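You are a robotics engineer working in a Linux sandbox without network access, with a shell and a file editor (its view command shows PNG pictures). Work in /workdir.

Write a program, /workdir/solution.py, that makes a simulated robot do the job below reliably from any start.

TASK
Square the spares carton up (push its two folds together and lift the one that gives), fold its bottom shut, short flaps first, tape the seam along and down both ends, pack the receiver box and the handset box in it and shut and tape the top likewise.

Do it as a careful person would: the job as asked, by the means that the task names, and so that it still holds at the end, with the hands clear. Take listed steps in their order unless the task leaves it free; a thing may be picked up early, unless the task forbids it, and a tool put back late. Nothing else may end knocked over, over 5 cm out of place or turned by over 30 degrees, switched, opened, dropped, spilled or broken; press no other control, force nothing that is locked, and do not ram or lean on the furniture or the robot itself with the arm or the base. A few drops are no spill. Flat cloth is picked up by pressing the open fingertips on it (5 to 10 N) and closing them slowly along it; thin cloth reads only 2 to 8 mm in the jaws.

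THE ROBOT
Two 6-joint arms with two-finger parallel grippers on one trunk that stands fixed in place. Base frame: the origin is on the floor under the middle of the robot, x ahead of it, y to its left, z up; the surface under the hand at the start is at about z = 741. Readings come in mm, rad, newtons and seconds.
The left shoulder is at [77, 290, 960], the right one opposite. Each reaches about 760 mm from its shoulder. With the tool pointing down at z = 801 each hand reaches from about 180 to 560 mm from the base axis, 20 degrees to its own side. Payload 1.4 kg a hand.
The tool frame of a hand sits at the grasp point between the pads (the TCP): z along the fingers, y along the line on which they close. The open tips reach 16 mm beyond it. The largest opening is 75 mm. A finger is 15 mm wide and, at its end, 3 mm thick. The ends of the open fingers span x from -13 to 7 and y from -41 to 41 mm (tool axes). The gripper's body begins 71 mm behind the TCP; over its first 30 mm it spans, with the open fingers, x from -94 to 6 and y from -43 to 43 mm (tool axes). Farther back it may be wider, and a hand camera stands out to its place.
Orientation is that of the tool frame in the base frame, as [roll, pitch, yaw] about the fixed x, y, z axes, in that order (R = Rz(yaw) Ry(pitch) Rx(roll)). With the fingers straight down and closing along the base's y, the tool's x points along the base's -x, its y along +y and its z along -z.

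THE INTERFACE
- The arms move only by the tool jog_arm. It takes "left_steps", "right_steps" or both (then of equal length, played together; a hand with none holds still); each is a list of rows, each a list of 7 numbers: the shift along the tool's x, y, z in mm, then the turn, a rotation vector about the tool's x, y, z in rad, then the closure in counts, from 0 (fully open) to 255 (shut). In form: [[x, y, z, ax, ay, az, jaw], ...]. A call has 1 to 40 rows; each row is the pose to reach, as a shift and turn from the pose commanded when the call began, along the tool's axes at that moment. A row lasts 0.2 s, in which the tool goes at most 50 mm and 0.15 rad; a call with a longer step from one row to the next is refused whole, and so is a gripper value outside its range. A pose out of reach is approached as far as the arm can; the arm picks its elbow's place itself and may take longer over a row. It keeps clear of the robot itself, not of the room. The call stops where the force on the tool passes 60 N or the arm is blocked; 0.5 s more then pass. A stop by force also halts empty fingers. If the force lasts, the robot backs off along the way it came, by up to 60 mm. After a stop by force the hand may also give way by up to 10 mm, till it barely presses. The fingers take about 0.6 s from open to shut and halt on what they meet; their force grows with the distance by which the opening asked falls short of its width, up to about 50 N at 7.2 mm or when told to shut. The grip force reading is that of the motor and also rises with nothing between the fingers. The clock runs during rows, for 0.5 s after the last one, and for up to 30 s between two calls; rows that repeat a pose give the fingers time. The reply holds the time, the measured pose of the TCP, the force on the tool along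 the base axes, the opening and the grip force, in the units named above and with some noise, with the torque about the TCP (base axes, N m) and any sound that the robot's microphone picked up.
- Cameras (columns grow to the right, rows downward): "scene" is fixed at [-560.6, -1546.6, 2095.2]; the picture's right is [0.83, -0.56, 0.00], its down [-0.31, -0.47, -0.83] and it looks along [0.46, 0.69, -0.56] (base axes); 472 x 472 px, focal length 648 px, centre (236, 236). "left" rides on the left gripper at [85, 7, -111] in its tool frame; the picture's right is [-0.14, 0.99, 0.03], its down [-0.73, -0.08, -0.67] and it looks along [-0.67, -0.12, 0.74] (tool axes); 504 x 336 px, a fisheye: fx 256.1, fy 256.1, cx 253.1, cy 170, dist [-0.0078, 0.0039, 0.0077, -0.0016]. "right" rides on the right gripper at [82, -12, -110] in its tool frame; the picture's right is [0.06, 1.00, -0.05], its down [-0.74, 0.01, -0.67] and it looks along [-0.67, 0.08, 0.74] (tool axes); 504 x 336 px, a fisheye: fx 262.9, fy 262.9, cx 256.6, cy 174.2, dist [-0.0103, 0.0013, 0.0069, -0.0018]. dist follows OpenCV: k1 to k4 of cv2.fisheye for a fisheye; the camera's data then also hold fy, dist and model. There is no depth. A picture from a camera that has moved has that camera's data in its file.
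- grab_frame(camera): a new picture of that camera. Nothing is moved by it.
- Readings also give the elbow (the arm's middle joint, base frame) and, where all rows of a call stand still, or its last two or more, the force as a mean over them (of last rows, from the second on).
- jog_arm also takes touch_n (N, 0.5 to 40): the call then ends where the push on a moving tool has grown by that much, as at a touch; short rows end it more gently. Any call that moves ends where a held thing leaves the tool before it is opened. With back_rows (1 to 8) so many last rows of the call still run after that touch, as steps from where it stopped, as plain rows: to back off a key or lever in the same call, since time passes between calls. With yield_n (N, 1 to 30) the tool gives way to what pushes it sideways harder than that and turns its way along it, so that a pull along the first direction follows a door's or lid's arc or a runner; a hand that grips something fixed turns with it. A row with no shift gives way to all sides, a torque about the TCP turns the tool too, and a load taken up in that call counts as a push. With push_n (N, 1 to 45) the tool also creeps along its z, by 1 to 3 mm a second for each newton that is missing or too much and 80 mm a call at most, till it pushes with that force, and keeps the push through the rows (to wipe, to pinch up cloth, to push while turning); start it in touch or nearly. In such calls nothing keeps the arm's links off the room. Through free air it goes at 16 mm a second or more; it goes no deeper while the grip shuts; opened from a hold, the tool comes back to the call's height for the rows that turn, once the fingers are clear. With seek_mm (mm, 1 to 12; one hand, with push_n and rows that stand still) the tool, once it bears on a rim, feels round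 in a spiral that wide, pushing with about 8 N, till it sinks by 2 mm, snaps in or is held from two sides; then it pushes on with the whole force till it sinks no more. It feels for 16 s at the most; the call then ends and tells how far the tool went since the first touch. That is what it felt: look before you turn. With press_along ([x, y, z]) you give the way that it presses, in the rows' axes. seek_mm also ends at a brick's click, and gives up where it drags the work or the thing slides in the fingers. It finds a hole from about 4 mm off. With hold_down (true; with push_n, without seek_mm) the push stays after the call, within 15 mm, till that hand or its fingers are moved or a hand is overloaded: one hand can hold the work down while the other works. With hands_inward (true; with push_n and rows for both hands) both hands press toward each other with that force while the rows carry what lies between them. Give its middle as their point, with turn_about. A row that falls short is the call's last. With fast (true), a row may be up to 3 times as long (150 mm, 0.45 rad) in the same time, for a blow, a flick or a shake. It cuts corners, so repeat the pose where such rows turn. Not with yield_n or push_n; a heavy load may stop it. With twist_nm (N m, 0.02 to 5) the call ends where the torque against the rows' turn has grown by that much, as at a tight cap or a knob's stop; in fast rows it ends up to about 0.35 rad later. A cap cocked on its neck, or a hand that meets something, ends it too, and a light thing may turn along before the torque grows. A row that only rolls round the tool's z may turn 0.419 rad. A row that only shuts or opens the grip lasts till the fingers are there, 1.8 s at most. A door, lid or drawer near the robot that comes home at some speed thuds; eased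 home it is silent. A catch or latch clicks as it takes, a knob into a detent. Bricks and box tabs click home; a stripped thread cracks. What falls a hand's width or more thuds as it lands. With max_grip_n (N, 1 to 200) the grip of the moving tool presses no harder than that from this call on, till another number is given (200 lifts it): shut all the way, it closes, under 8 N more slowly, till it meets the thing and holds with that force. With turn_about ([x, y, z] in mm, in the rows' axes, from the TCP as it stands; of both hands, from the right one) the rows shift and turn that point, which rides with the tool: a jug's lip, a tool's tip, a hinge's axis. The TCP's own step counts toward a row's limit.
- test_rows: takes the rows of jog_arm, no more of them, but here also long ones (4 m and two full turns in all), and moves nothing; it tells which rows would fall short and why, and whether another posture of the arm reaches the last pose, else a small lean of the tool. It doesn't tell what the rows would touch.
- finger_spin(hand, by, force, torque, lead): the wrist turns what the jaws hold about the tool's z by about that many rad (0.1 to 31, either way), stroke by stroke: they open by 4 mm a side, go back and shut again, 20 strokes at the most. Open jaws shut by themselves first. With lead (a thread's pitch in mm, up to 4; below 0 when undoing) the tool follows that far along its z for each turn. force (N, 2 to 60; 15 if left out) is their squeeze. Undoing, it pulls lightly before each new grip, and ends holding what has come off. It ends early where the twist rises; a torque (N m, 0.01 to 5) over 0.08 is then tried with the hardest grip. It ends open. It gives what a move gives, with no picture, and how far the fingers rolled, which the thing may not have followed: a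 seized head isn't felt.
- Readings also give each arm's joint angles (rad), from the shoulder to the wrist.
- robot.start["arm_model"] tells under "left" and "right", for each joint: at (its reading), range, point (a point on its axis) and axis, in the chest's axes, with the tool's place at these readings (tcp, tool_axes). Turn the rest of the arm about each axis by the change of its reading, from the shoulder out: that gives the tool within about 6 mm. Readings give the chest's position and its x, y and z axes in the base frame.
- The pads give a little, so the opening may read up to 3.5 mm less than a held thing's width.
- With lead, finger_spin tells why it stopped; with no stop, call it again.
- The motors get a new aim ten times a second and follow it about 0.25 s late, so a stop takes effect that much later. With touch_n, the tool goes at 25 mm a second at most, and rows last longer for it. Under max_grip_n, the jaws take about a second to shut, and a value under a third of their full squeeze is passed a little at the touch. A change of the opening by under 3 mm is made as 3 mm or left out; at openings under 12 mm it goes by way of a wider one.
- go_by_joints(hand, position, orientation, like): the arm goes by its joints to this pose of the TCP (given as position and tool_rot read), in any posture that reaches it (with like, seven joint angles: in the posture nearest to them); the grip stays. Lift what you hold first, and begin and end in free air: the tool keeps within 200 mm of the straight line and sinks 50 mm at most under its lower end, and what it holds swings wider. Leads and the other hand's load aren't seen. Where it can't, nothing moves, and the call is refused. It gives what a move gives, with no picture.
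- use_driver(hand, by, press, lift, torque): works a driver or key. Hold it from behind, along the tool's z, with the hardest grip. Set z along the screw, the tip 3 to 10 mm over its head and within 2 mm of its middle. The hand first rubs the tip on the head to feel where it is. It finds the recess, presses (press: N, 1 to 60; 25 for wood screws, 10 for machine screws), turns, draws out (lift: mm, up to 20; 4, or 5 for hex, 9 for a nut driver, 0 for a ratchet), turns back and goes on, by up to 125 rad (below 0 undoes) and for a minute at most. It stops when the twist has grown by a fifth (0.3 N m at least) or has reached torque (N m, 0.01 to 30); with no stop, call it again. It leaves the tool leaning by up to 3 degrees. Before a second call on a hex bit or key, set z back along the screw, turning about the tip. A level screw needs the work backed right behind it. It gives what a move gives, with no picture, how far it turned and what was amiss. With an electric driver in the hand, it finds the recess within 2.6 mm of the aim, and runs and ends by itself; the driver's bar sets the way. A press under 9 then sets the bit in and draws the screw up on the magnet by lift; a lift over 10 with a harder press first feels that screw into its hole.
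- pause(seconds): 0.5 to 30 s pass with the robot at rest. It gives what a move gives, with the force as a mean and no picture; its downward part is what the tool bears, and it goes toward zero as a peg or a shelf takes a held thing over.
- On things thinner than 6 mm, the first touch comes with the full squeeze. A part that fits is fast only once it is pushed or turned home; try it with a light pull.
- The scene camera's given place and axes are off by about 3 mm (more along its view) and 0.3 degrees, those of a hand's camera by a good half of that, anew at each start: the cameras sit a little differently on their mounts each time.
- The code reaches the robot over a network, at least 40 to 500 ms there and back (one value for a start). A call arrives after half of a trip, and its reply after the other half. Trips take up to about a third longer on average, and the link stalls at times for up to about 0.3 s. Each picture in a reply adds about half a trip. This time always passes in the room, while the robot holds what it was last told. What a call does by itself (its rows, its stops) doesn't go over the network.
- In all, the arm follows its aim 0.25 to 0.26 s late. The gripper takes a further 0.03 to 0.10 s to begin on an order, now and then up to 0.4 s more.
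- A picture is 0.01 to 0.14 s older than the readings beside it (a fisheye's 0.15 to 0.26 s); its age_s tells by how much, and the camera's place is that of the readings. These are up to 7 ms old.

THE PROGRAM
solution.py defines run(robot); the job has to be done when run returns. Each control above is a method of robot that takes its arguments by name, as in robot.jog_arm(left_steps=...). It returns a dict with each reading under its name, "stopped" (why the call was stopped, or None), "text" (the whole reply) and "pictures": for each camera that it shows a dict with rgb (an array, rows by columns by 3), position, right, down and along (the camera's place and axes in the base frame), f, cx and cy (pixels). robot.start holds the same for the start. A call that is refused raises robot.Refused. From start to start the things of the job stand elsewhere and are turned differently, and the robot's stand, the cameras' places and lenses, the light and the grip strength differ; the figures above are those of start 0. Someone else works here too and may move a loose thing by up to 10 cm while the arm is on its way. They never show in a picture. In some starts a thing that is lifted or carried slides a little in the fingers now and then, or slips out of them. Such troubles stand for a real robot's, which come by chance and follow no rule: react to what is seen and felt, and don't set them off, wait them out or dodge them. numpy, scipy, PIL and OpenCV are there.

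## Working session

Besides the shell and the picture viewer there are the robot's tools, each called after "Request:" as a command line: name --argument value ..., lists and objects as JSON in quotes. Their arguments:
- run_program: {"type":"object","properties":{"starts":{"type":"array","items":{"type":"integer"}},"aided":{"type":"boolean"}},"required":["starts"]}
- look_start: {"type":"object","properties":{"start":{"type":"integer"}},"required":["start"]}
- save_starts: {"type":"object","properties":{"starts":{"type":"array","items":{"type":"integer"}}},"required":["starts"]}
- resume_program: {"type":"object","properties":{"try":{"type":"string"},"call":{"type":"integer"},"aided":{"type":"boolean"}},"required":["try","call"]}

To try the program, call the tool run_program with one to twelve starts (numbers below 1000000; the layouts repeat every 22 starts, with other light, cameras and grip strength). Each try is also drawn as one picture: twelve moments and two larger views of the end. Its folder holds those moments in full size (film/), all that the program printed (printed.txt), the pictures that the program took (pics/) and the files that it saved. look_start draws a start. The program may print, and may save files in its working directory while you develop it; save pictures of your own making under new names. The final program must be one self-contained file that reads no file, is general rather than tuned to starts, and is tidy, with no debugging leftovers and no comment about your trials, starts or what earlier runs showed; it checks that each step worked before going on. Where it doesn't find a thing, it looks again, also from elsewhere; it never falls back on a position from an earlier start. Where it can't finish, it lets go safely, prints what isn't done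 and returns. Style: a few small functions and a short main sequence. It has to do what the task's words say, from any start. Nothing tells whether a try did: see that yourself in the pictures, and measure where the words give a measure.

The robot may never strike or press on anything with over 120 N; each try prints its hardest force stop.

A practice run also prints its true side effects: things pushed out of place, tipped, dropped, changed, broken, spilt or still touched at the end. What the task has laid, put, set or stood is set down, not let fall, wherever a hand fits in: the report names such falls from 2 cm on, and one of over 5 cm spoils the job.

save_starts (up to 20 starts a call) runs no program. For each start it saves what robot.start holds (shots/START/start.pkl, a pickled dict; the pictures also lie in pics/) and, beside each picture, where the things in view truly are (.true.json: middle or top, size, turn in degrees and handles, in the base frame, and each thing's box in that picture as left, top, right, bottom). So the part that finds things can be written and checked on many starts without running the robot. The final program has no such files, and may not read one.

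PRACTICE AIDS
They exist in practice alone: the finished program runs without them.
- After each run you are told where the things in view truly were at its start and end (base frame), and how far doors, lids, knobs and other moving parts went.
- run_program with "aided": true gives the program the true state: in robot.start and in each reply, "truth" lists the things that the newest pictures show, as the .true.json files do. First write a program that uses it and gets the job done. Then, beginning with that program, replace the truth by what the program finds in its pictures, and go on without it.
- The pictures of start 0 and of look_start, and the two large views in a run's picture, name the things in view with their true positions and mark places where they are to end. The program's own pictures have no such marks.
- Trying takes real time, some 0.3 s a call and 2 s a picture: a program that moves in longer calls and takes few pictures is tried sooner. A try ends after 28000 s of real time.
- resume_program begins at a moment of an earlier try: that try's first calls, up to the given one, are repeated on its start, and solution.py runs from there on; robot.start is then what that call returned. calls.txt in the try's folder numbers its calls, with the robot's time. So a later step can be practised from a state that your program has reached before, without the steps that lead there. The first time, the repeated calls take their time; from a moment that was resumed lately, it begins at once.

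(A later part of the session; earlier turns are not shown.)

```bash
cd /workdir && sed -n 860,1160p solution.py
```

```text
    spots = (nearer(hand, place, mm) for mm in (0, *range(60, 300, 30)))
    return next((spot for spot in spots if all(grips(hand, thing, (spot, spot), 12))), place)


def fetch_gun(rig):
    """Draw the gun to where it can be lifted: by its handle or, while that is out of reach, by its top."""
    right, gun = rig.right, rig.gun
    for _ in range(4):
        near = within_reach(right, gun, gun.spot)
        if all(grips(right, gun, (gun.spot, near), DRAG_TILT) + grips(right, gun, (near, GUN_SPOT))):
            return carry(rig, right, gun, near, drag=True)
        paw(rig, right, gun, 0.7 * (NEAR_RIGHT_HAND - gun.p) * (X + Y))
        look_round(rig)
    raise Trouble("the tape gun stays out of reach")


def roll_gun(rig):
    """Give a gun that rests on a wrong side a quarter turn: take it from above and set it down with the hand aslant."""
    right, gun = rig.right, rig.gun
    take(rig, right, gun, lambda: reachable_grips(right, gun, gun.spot)[0])
    rig.move({right: right.aim.shifted(90 * Z)})
    on_gun = (turn(Z, gun.yaw) @ gun.R).T @ right.taken_at.R
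    gun.lay(gun.roll - 90)
    gun.put_at(ROLLING_SPOT)
    R = turn(Z, gun.yaw) @ turn(X, 16) @ gun.R @ on_gun
    put(rig, right, Aim(gun.at(*gun.grip) + 16 * Z, R, 70, at=0 * Z))
    look_round(rig)


def move_gun(rig, spot):
    right, gun = rig.right, rig.gun
    for _ in GUN_RESTS:
        fetch_gun(rig)
        if not gun.roll:
            break
        roll_gun(rig)
    check(not gun.roll, "the tape gun rests on a wrong side")
    carry(rig, right, gun, within_reach(right, gun, spot))
    if not gun.is_at(spot, 35, 180):
        carry(rig, right, gun, (*spot[:2], gun.yaw), drag=True)


def free_spot(rig, box, near):
    """The spot nearest to this point where the box lies on the table, clear of its edges and the other things."""
    free = rig.top.copy()
    for other in set(rig.things) - {box}:
        free[other.covers(15)] = 0
    fits = cv2.filter2D(1 - free, -1, footprint(box.solids, 0, 10)) < 0.5
    check(fits.any(), "there is no room on the table")
    return min(BENCH[fits], key=lambda p: np.linalg.norm(p[:2] - near) + 10 * max(0, near[1] - 30 - p[1]))


def park(rig, box, near):
    """Put the box near this point on the left. The right hand passes it on if the left cannot grip it well."""
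    def lifts(hand):
        return all(grips(hand, box, (box.spot, between), 8))

    def tilt(hand):
        aim, _ = grips(hand, box, (box.spot, box.spot), DRAG_TILT)
        return abs(aim.R[2, 1]) if aim else 1

    between = free_spot(rig, box, BETWEEN_HANDS)
    for _ in range(3):
        if not any(map(lifts, rig.hands)):
            hand = min(rig.hands, key=tilt)
            carry(rig, hand, box, box.spot + 80 * unit((hand.shoulder[0] - box.p) * (X + Y)), drag=True)
    if lifts(rig.right) and not lifts(rig.left):
        carry(rig, rig.right, box, between)
    carry(rig, rig.left, box, free_spot(rig, box, near))


def let_go(rig):
    """Take the hands off the work, and put back what they carry."""
    for hand in rig.hands:
        hand.weight *= hand.width() > 8
        aim = hand.now().but(push=0 * Z, width=0 if hand.weight else min(hand.width() + 20, 75))
        rig.move({hand: aim}, rest=2)
        aim = aim.back(0 if hand.weight else 30)
        rig.move({hand: [aim, aim.shifted(max(0, rig.table + 270 - aim.tip[2]) * Z)]})
    for hand in rig.hands:
        if hand.weight:
            rig.swing({hand: hand.taken_at.shifted((hand.aim.p - hand.taken_at.p - 100) * Z, width=0)})
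            put(rig, hand, hand.taken_at)


def look_round(rig):
    """Find the tape gun and the boxes anew, wherever they have got to."""
    views = look(rig, SURVEY[::-1])
    find_gun(rig, views)
    for box in rig.things[2:]:
        if not measure(rig, box, views):
            box.search(views)
            measure(rig, box, views)


WATCH = (10, 10, -35, 75, -55, -95), (25, 0, -30, 75, -65, -80)
# The gun is turned nose down and back again close over the table, where a fall does least harm.
NOSE_DOWN = 36, 11, 34, -20, -59, 13
FLAT_SPOT, FOLDING_SPOT, TAPING_SPOT = (445, -50, -90), (510, -150, -45), (465, -85, -36)
TUMBLING_SPOT, PACKING_SPOT = (460, -20, -90), (458, 5, -90)
HAND_ON_GUN = pointing(180, -12)
BOTTOM_UP, UPRIGHT = 173, 104
TRIES = 8


def in_turn(steps):
    """The hands' paths through these steps, each of which gives an aim for each hand."""
    steps = list(steps)
    return {hand: [step[hand] for step in steps] for hand in steps[0]}


def work_spot(rig):
    """Where the carton stands between both hands, clear of the table's front edge."""
    edge = BENCH[(rig.top > 0) & (BENCH[..., 1] == 0)][0, 0]
    return np.clip(edge + 90, 460, 505), -10, -90


def tube(angle):
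    """The carton lying on a long wall, with its end walls raised to this angle."""
    lean = 140 * np.array([np.cos(np.radians(angle)), 0, np.sin(np.radians(angle))])
    return [np.vstack([cuboid(206, 241, 6)[0] + share * lean - lean * X / 2 for share in (0, 1)])]


def on_flap(hinge, inward, angle, radius, gap):
    """A point over the outer face of a flap that is folded in by `angle`, and that face's normal."""
    M = turn(np.cross(Z, inward), angle)
    return hinge + M @ (radius * Z - (4 + gap) * inward), -M @ inward


def standing(top, short, near, far):
    """The carton on end, with walls up to `top` and the short and the two long flaps folded in by these angles."""
    plates = cuboid(200, 140, 6) if top == UPRIGHT else []
    for inward, angle in ((X, short), (-X, short), (Y, near), (-Y, far)):
        hinge, across = (top - 5) * Z - inward * [99, 70, 0], np.cross(Z, inward) * [102, 71, 0]
        wall = [hinge - 4 * inward, hinge * (X + Y) - 4 * inward]
        for ends in (wall, [on_flap(hinge, inward, angle, radius, 0)[0] for radius in (0, 70)]):
            plates.append(np.vstack([ends + across, ends - across]))
    return plates


def see_carton(rig, *shape):
    """Locate the carton from above. Gives the sizes of `shape`."""
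    for joints in WATCH:
        sizes = rig.carton.locate(look(rig, [joints]), (130, 130, 50), *shape)
        if sizes is not None:
            return sizes
    raise Trouble("the carton does not look as it should")


def see_flaps(rig, top, near=0, far=0, spread=10):
    return see_carton(rig, lambda *angles: standing(top, *angles), (25, near, far), (65, spread, spread))


def against(hand, place, poses):
    """Aims that keep the open fingers at this corner or side of the carton through these poses, if within reach."""
    size = np.vstack([solid for solid in hand.rig.carton.solids if solid[:, 2].min() < 1]).max(0)
    corner, tall = place[:2].all(), size[2] > 60
    if corner:
        room, pitches = 6, (35, 20, 10) if tall else (0, 10, -10, 20, -20, 30, -30)
    else:
        room, pitches = (1, (35, 20, 10, 0, -10, -20)) if tall else (6, (20, 10, 0))
    for pitch, roll in itertools.product(pitches, (0, 180)):
        way, depth = [], (28 if corner else -7) - 0.6 * tall * (35 - pitch)
        for x, y, yaw in poses:
            inward = heading(yaw + bearing(-place))
            point = [x, y, hand.rig.table + max(2, size[2] - 40)] + turn(Z, yaw) @ (size * place)
            way.append(tip_at(point + depth * inward, pointing(bearing(inward), pitch, roll), 75, 2 * inward))
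        if all(hand.room(aim) > room and hand.sign * unit(aim.push)[1] < -0.45 for aim in way):
            before, after = (aim.shifted(-22 * unit(aim.push), push=0 * Z) for aim in (way[0], way[-1]))
            return [before.shifted(80 * Z), before, *way, after, after.shifted(80 * Z)]


def shove(rig, spot):
    """Slide the carton toward the spot between both hands, or else ahead of the one that reaches it."""
    carton = rig.carton
    start = carton.spot
    by = np.r_[spot[:2] - start[:2], wrap(spot[2] - start[2])]
    plans = [(rig.hands, [*by[:2], np.clip(by[2], -most, most)]) for most in (120, 80, 45, 30, 15)]
    plans.append(([rig.right if by[1] > 0 else rig.left], by * (X + Y) / 2))
    for (hands, step), place, end in itertools.product(plans, (X + Y, X - Y, Y, X), (1, -1)):
        ways = {hand: against(hand, end * hand.sign * place, np.linspace(start, start + step, 6)) for hand in hands}
        if all(ways.values()):
            rig.swing({hand: ways[hand][0] for hand in hands})
            rig.move(ways, 70)
            return carton.put_at(start + step)
    raise Trouble("the carton is out of reach")


def slide(rig, spot, *tolerances):
    for _ in range(8):
        see_carton(rig)
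        if rig.carton.is_at(spot, *tolerances):
            return
        shove(rig, spot)
    raise Trouble("the carton does not slide")


def push_folds(rig, start):
    """Push the folds together, lift the one that gives, and work the creases past square so that they stay."""
    left, right, carton = rig.left, rig.right, rig.carton
    u, origin = heading(carton.yaw), carton.at(-70 * heading(start)[0])

    def stop(along, push=0 * Z, up=0):
        return tip_at(origin + (along - 15) * u + up * Z, pointing(carton.yaw, 50, -90), 0, push)

    def fold(angle, out, up, push=0 * Z, finger=1):
        """The right hand astride the second fold: one finger behind it, the other (-1) over the top."""
        corner = origin + 87 * u + turn(np.cross(u, Z), angle) @ (140 * u)
        return tip_at(corner + out * u + up * Z, pointing(carton.yaw + 180, 22, 90), 70, push, (0, -35 * finger, 16))

    def squeeze(angle, up, force):
        return {left: stop(-102, 0.9 * force * u - (2 + 0.7 * force) * Z), right: fold(angle, -3, up, -force * u)}

    def gives(height):
        up = height
        for out in (30, 15, -8):
            rig.move({right: fold(start, out, up)}, 40)
            up += 0.7 * (fold(start, out, height).tip - right.now().tip)[2]
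        way = [squeeze(*step) for step in ((start, up, 0), (start, up, 7), (8, 4, 18), (16, 0, 18), (30, -6, 12),
                                           (50, -10, 7)) if step[0] >= start]
        for done, step in enumerate(way):
            rig.move(step, 40)
            if right.off() > 25:
                rig.move({right: [step[right].but(push=0 * Z) for step in way[done::-1]]}, 60)
                rig.move({**way[0], right: fold(start, 40, up + 6)})
                return False
        return True

    rig.swing({left: stop(-102, up=60), right: fold(start, 50, 60)})
    rig.move({left: stop(-102, -2 * Z), right: fold(start, 50, -2, -2 * Z)})
    if not start:
        origin[2] = right.now().tip[2]
    check(start > 50 or any(map(gives, [-4] if start else [7, 5, 9])), "the fold does not give")
    rig.move(in_turn(squeeze(max(angle, start), -10, 3.5) for angle in (70, 90, 108)), 40)
    rig.move({right: fold(108, -65, 4, -2 * u - 10 * Z, -1)}, 40)
    rig.move({left: stop(-210, up=15), right: fold(125, -65, 4, -8 * Z, -1)}, 60)
    rig.move({right: fold(136, -65, 4, -8 * Z, -1)}, 40, rest=10)
    rig.move({right: [fold(angle, -65, 4, finger=-1) for angle in (120, 105, 90)]}, 50)
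    rig.move({left: stop(-220, up=150), right: right.aim.shifted(40 * u + 60 * Z)})


def square_up(rig):
    def angle():
        seen, = see_carton(rig, tube, [55], [53])
        return seen * (seen > 5)

    if angle() < 25:
        slide(rig, FLAT_SPOT)
    push_folds(rig, angle())
    check(abs(angle() - 90) < 12, "the carton is not square")


def roll_over(rig, spot, depth, height, pivot, lift):
    """Pinch the end walls at `pivot` (ahead of the middle, above the table) and roll the carton over its far edge."""
    carton = rig.carton
    start, yaw = carton.at(0, depth / 2), carton.yaw
    carton.put_at(spot)
    end = carton.at(0, -height / 2)

    def tips(share, force=0, gap=0, up=0):
        slid = min(1, share / 0.8)
        way = yaw + slid * wrap(carton.yaw - yaw)
        edge, M = start + slid * (end - start) + up * Z, turn(Z, way) @ turn(X, -90 * share)
        # The right tip presses higher than the left, against the creases' pull toward flat.
        return {hand: tip_at(edge + M @ ([0, pivot[0] - depth / 2, pivot[1]] - hand.sign * np.array([104 + gap, 0, 6])),
                             pointing(way + 90 - 80 * hand.sign, 78, -hand.sign * (55 + 90 * share)),
                             0, force * hand.sign * heading(way)) for hand in rig.hands}

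    rig.swing(tips(0, gap=80, up=130))
    rig.move(tips(0, gap=30))
    rig.move(tips(0), 50)
    rig.move(in_turn(tips(share, 6, up=4 * lift * share * (1 - share)) for share in np.linspace(0, 1, 10)), 60)
    rig.move(in_turn([tips(1), tips(1, gap=30)]), 50)
    rig.move(tips(1, gap=80, up=80))


def tumble(rig, spot, depth, height, pivot, lift):
    """Give the carton, which is so deep and so high, a quarter turn away from the robot that ends at the spot."""
    def turned():
        return see_carton(rig, lambda share: cuboid(206, depth + share * (height - depth),
                                                    height + share * (depth - height)), [0.5], [0.5])[0] > 0.5

    if not turned():
        roll_over(rig, spot, depth, height, pivot, lift)
        check(turned(), "the carton has not rolled over")


def fold_short_flaps(rig, top):
    """Fold both short flaps in, then work each one well past level, so that it stays down."""
    carton = rig.carton

    def press(hand, angle, pitch, force=0, radius=50, gap=0):
        inward = hand.sign * heading(carton.yaw)
        point, normal = on_flap(carton.at(z=top - 6) - 100 * inward, inward, angle, radius, gap)
        return tip_at(point, pointing(bearing(inward) + 2, pitch), 56, -force * normal)

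    def both(*args, **kwargs):
        return {hand: press(hand, *args, **kwargs) for hand in rig.hands}

    def overfold(hand, other):
        rig.move({other: press(other, 100, 60, 5, 38)}, 60)
```

```bash
cd /workdir && sed -n 1160,1450p solution.py; cat runs/113_start113/fault.txt runs/113_start93/fault.txt runs/113_start138/fault.txt runs/113_start149/fault.txt | head -30
```

```text
        rig.move({other: press(other, 100, 60, 5, 38)}, 60)
        rig.move({hand: [press(hand, 90, 10, 4), press(hand, 115, 0, 4), press(hand, 140, 0, 4)]}, 60)
        gave = hand.off() < 28
        rig.move({hand: hand.aim}, rest=48 * gave)
        rig.move({hand: [press(hand, 115, 0), press(hand, 95, 10), press(hand, 90, 38)]}, 60)
        rig.move({other: press(other, 90, 60, 0, 38)}, 60)
        return gave

    rig.swing(both(0, 74, radius=130, gap=65))
    rig.move(both(0, 74, radius=44, gap=55))
    rig.move(in_turn(both(angle, pitch, force, 54) for angle, pitch, force in (
        (-25, 74, 0), (0, 74, 0), (8, 74, 3), (15, 74, 5), (30, 63, 7), (65, 38, 6), (90, 38, 5))), 50)
    check(all(hand.off() < 55 for hand in rig.hands), "the short flaps are blocked")
    to_do = list(itertools.permutations(rig.hands))
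    for _ in range(3):
        to_do = [hands for hands in to_do if not overfold(*hands)]
    rig.move({hand: hand.aim.shifted(40 * Z) for hand in rig.hands})
    rig.move(both(0, 60, radius=130, gap=20))
    check(not to_do, "the short flaps stick")


def fold_long_flap(rig, top, side):
    """Pinch the near (0) or far (1) flap at its left end and roll it in. Leaves the carton at the taping spot."""
    left, carton = rig.left, rig.carton

    def pinch(angle, width=0, back=0, force=0):
        inward = heading(carton.yaw + 90 - 180 * side)
        M = turn(np.cross(Z, inward), angle)
        return Aim(carton.at(-91 - back, z=top - 4) - 72 * inward + M @ (54 * Z), M @ pointing(carton.yaw, 70),
                   width, -force * Z, 0 * Z)

    def gives(angle):
        rig.move({left: pinch(angle, force=10)}, 80)
        return left.off() < 26

    rig.swing({left: pinch(0, 36, 70).shifted(60 * Z)})
    rig.move({left: [pinch(0, 36, 55), pinch(0, 36)]})
    grasp(rig, left, 200)
    check(1.5 < left.width() < 7, "the long flap is not in the fingers")
    carton.put_at(FOLDING_SPOT)
    rig.move({left: pinch(0)})
    folded = all(map(gives, (0, 26, 52, 78)))
    rig.move({left: left.aim}, rest=39 * folded)
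    angle = 45 * folded
    rig.move({left: pinch(angle)})
    carton.put_at(TAPING_SPOT if folded else work_spot(rig))
    rig.move({left: [pinch(angle), pinch(angle, 24)]}, rest=2)
    rig.move({left: [pinch(angle, 24, 55), pinch(angle, 24, 55).shifted(90 * Z)]})
    check(folded, "the long flap sticks")


def spread_long_flaps(rig, top):
    """Bend the long flaps outward a little, so that the short ones pass between them."""
    carton = rig.carton

    def tips(along, aside, up, force=0):
        return {hand: tip_at(carton.at(-along * hand.sign, aside * hand.sign, top + up),
                             pointing(carton.yaw + 90 - 70 * hand.sign, 40), 0, force * hand.sign * heading(carton.yaw + 90))
                for hand in rig.hands}

    way = [tips(50, 50, 130), tips(25, 50, 52), tips(0, 66, 52)]
    rig.swing(way[0])
    rig.move(in_turn([*way[1:], tips(0, 75, 52, 3.5)]), 60, rest=5)
    rig.move(in_turn(way[::-1]), 60)


def fold_three_flaps(rig, top):
    if see_flaps(rig, top)[0] < -5:
        spread_long_flaps(rig, top)
        see_flaps(rig, top)
    fold_short_flaps(rig, top)
    check(see_flaps(rig, top)[0] > 20, "the short flaps do not stay down")
    fold_long_flap(rig, top, 0)


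def fold_last_flap(rig, top):
    see_flaps(rig, top, 45)
    fold_long_flap(rig, top, 1)


def lay_tape(rig, top, seat):
    """Hold the long flaps down and roll one strip up the right end, along the seam and down the left end."""
    left, right, carton = rig.left, rig.right, rig.carton
    u, roller_from_grip = heading(carton.yaw), ROLLER - GUN_GRIP + 0.6 * seat

    def roller(along, up, lean, push=0 * Z):
        """The gun with its roller here and its nose down, leaning back by `lean` against the way it goes."""
        R = turn(Z, carton.yaw) @ turn(Y, 90 + lean) @ turn(X, 90) @ HAND_ON_GUN
        return tip_at(carton.at(along, -4 * (along < -100), top + up), R, 0, push, roller_from_grip @ HAND_ON_GUN)

    def astride(up, width, push=0 * Z):
        return tip_at(carton.at(-60, z=top + up), pointing(carton.yaw, 30), width, push)

    def beside(up, push=0 * Z):
        return tip_at(carton.at(-8, 52, top + up), turn(u, -38) @ pointing(carton.yaw, 28), 0, push)

    def stroke(sound, *aims):
        rig.move({right: aims}, 45)
        check(sound in rig.heard and right.off() < 32, "the tape does not run as it should")
        rig.heard = ""

    rig.heard = ""
    rig.move({right: right.aim.shifted(50 * Z)})
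    rig.swing({right: posture(right, NOSE_DOWN)})
    rig.swing({left: astride(85, 72), right: roller(150, -20, 8)})
    rig.move({left: [astride(36, 66), astride(20, 44, -10 * Z), astride(0, 36, -18 * Z)]}, 40)
    check(left.now().tip[2] < left.aim.tip[2] + 15, "the long flaps do not shut")
    slip = seat_of_gun(rig) - seat
    if np.linalg.norm(slip) > 3.2:
        lay_gun_down(rig)
        raise Trouble("the tape gun has slipped in the fingers")
    roller_from_grip += 1.5 * slip * Z
    rig.move({right: [roller(135, -46, 8), roller(115, -46, 8)]}, 60)
    rig.move({left: astride(0, 36, 4 * u - 18 * Z), right: roller(115, -46, 8, -5 * u)}, 40)
    stroke("rip", roller(115, -6, 8, -5 * u))
    rig.move({left: astride(0, 36, -18 * Z), right: roller(120, -6, 8)}, 40)
    rig.move({right: [roller(120, 28, 8), roller(88, 28, 8), roller(88, 12, 8), roller(88, 12, 8, -6 * Z)]}, 40)
    stroke("rip", roller(20, 12, 8, -6 * Z))
    rig.move({left: [astride(0, 36), astride(20, 36), beside(20), beside(0), beside(0, -20 * Z)]}, 60)
    stroke("rip", roller(-40, 12, -25, -6 * Z), roller(-92, 12, -55, -5 * Z))
    rig.move({right: [roller(-92, 18, -55), roller(-130, 18, -55), roller(-130, -10, -55), roller(-115, -10, -55)]}, 40)
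    rig.move({left: beside(0, -4 * u - 20 * Z), right: roller(-115, -10, -55, 5 * u)}, 40)
    stroke("rip", roller(-115, -42, -55, 5 * u))
    stroke("snap", roller(-115, -42, -35, 5 * u))
    rig.move({left: beside(0, -20 * Z), right: roller(-120, -42, -35)}, 40)
    rig.move({left: [beside(0), beside(80)], right: [roller(-145, -42, -35)] * 2}, 60)
    rig.swing({left: posture(left, WATCH[0])})
    rig.move({right: [roller(-145, 60, -35), roller(150, 60, 8)]})


def lay_gun_down(rig):
    if rig.right.weight:
        rig.swing({rig.right: posture(rig.right, NOSE_DOWN)})
        put(rig, rig.right, rig.right.taken_at)


def seat_of_gun(rig):
    """How far, in its own axes, the hub inside the held gun's brown roll is from where the grip should put it."""
    aim, hub = rig.right.now(), HUB - GUN_GRIP
    seat, clarity = fit([View(rig.right)], lambda view: -rig.colours.card(view),
                        lambda *off: [aim.p + (hub + off) @ HAND_ON_GUN @ aim.R.T], (0, 0, 0), (25, 6, 15))
    check(clarity > 0.6 and (abs(seat) < (20, 5, 13)).all(), "the tape gun sits badly in the fingers")
    return seat


def warmth(rig, hands, grid):
    return mosaic(list(map(View, hands)), lambda view: rig.colours.of(view)[2], grid)


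def is_taped(rig, top):
    """Whether the whole seam looks warmer than the card beside it. One camera will do, since tape can glare."""
    grid = np.array([[rig.carton.at(along, aside, top) for along in range(-84, 85, 12)] for aside in (0, -50, 50)])
    return np.fmax(*([1, -0.5, -0.5] @ warmth(rig, [hand], grid) for hand in rig.hands)).min() > 0.1


def tape(rig, top):
    gun, right = rig.gun, rig.right
    move_gun(rig, GUN_SPOT)
    see_flaps(rig, top, 62, 62, 28)
    slide(rig, TAPING_SPOT)
    take(rig, right, gun, lambda: Aim(gun.at(*GUN_GRIP), turn(Z, gun.yaw) @ HAND_ON_GUN, 75, at=0 * Z))
    seat = seat_of_gun(rig)
    see_carton(rig)
    check(rig.carton.is_at(TAPING_SPOT, 40, 12), "the carton has moved")
    lay_tape(rig, top, seat)
    attempt(rig, lay_gun_down)
    check(see_flaps(rig, top, 62, 62, 28)[2] > 70 and is_taped(rig, top), "the tape does not hold")


def spread_short_flaps(rig):
    """Bend the short flaps outward, so that a hand fits into the carton."""
    carton = rig.carton

    def tips(along, up, force=0):
        return {hand: tip_at(carton.at(-along * hand.sign, 0, UPRIGHT + up), pointing(carton.yaw + 90 - 90 * hand.sign, 40),
                             50, -force * (Z + hand.sign * heading(carton.yaw))) for hand in rig.hands}

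    see_flaps(rig, UPRIGHT)
    rig.swing(tips(70, 110))
    rig.move(in_turn([tips(70, 45), tips(110, 38, 2), tips(140, 15, 3)]), 60, rest=5)
    rig.move(in_turn([tips(110, 50), tips(110, 110)]))
    check(see_flaps(rig, UPRIGHT)[0] < -15, "the short flaps do not stay spread")


def lay_in(rig, box, side):
    """Lay the box along the near (-1) or the far (1) wall, with the hand leaning away from that wall."""
    left, carton = rig.left, rig.carton

    def grip():
        return Aim(box.at(z=30), pointing(wrap(box.yaw, 180), 10), 75, at=0 * Z)

    def inside(up, aside, width=0):
        R = turn(heading(carton.yaw), 15 * side * aside) @ pointing(carton.yaw, 10)
        return Aim(carton.at(10, 44 * side * aside, up), R, width, at=0 * Z)

    if left.room(grip()) < 8:
        park(rig, box, BESIDE_WORK)
    take(rig, left, box, grip)
    rig.move({left: left.aim.shifted(210 * Z)})
    see_carton(rig)
    way = (240, 0), (100, 0), (88, 1), (39, 1)
    rig.swing({left: inside(*way[0])})
    for done, step in enumerate(way[1:]):
        rig.move({left: inside(*step)}, 60)
        if left.off() > 19:
            rig.move({left: [inside(*step) for step in way[done::-1]]}, 60)
            raise Trouble(f"the {box.name} does not go in")
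    left.weight, width = 0, left.width() + 8
    rig.move({left: inside(39, 1, width)}, rest=3)
    rig.move({left: [inside(*step, width) for step in way[-2::-1]]}, 60)


def boxes_inside(rig):
    """How many boxes the open carton holds, by the share of its floor that is not brown."""
    see_carton(rig)
    grid = np.array([[rig.carton.at(along, aside, 40) for along in range(-88, 89, 4)] for aside in range(-44, 57, 4)])
    return round(3 * (warmth(rig, rig.hands, grid) < 0.75).mean())


def pack(rig, box):
    before = rig.boxes.index(box)
    if boxes_inside(rig) <= before:
        lay_in(rig, box, 2 * before - 1)
        check(boxes_inside(rig) > before, f"the {box.name} is not in the carton")
    rig.things.remove(box)


def attempt(rig, step, *details):
    """Do a step. After trouble, let go, look round and try it again."""
    for tried in range(TRIES):
        try:
            if tried:
                let_go(rig)
                look_round(rig)
            return step(rig, *details)
        except Trouble as trouble:
            print(f"Trouble: {trouble}.")
    raise Trouble("a step keeps failing")


def make_room(rig):
    attempt(rig, find_things)
    for box in sorted(rig.boxes, key=lambda box: np.linalg.norm(box.p - rig.left.shoulder[0])):
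        attempt(rig, park, box, PARKING)
    attempt(rig, slide, FLAT_SPOT)
    attempt(rig, move_gun, GUN_SPOT)


def erect(rig):
    attempt(rig, square_up)
    attempt(rig, tumble, work_spot(rig), 241, 146, (-44, 80), 4)


def seal(rig, top):
    for step in (fold_three_flaps, fold_last_flap, tape):
        attempt(rig, step, top)


def fill(rig):
    attempt(rig, slide, TUMBLING_SPOT)
    attempt(rig, tumble, PACKING_SPOT, 146, 174, (-52, 140), 11)
    attempt(rig, tumble, PACKING_SPOT, 174, 146, (-8, 88), 10)
    attempt(rig, slide, PACKING_SPOT, 40, 15)
    attempt(rig, spread_short_flaps)
    for box in rig.boxes:
        attempt(rig, pack, box)


def tidy_up(rig):
    attempt(rig, move_gun, rig.gun.home)


JOB = {"making room": make_room,
       "squaring the carton up": erect,
       "shutting and taping the bottom": lambda rig: seal(rig, BOTTOM_UP),
       "packing the boxes": fill,
       "shutting and taping the top": lambda rig: seal(rig, UPRIGHT),
       "putting the tape gun back": tidy_up}


def run(robot):
    rig, to_do = Rig(robot), list(JOB)
    try:
        while to_do:
            JOB[to_do[0]](rig)
            to_do.pop(0)
        print("The carton is packed and taped.")
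    except (Trouble, robot.Refused) as trouble:
        print(f"Giving up: {trouble}. Not done: {', '.join(to_do)}.")
        with contextlib.suppress(Trouble, robot.Refused):
            let_go(rig)
```

```bash
cd /workdir && cp solution.py dev/final_v3.py; grep -n "truth\|open(\|tr(rig\|log(" solution.py | head; df -h /workdir | tail -1; free -m | head -2
```

```text
391:            view.correct(getattr(rig, view.side))
456:    red, green, blue = np.log(cv2.GaussianBlur(view.rgb.astype(np.float32), (0, 0), 0.7) + 4).transpose(2, 0, 1)
/dev/vda        252G  9.0G   73G  12% /
               total        used        free      shared  buff/cache   available
Mem:            3983         352        3635          13         240        3631
```

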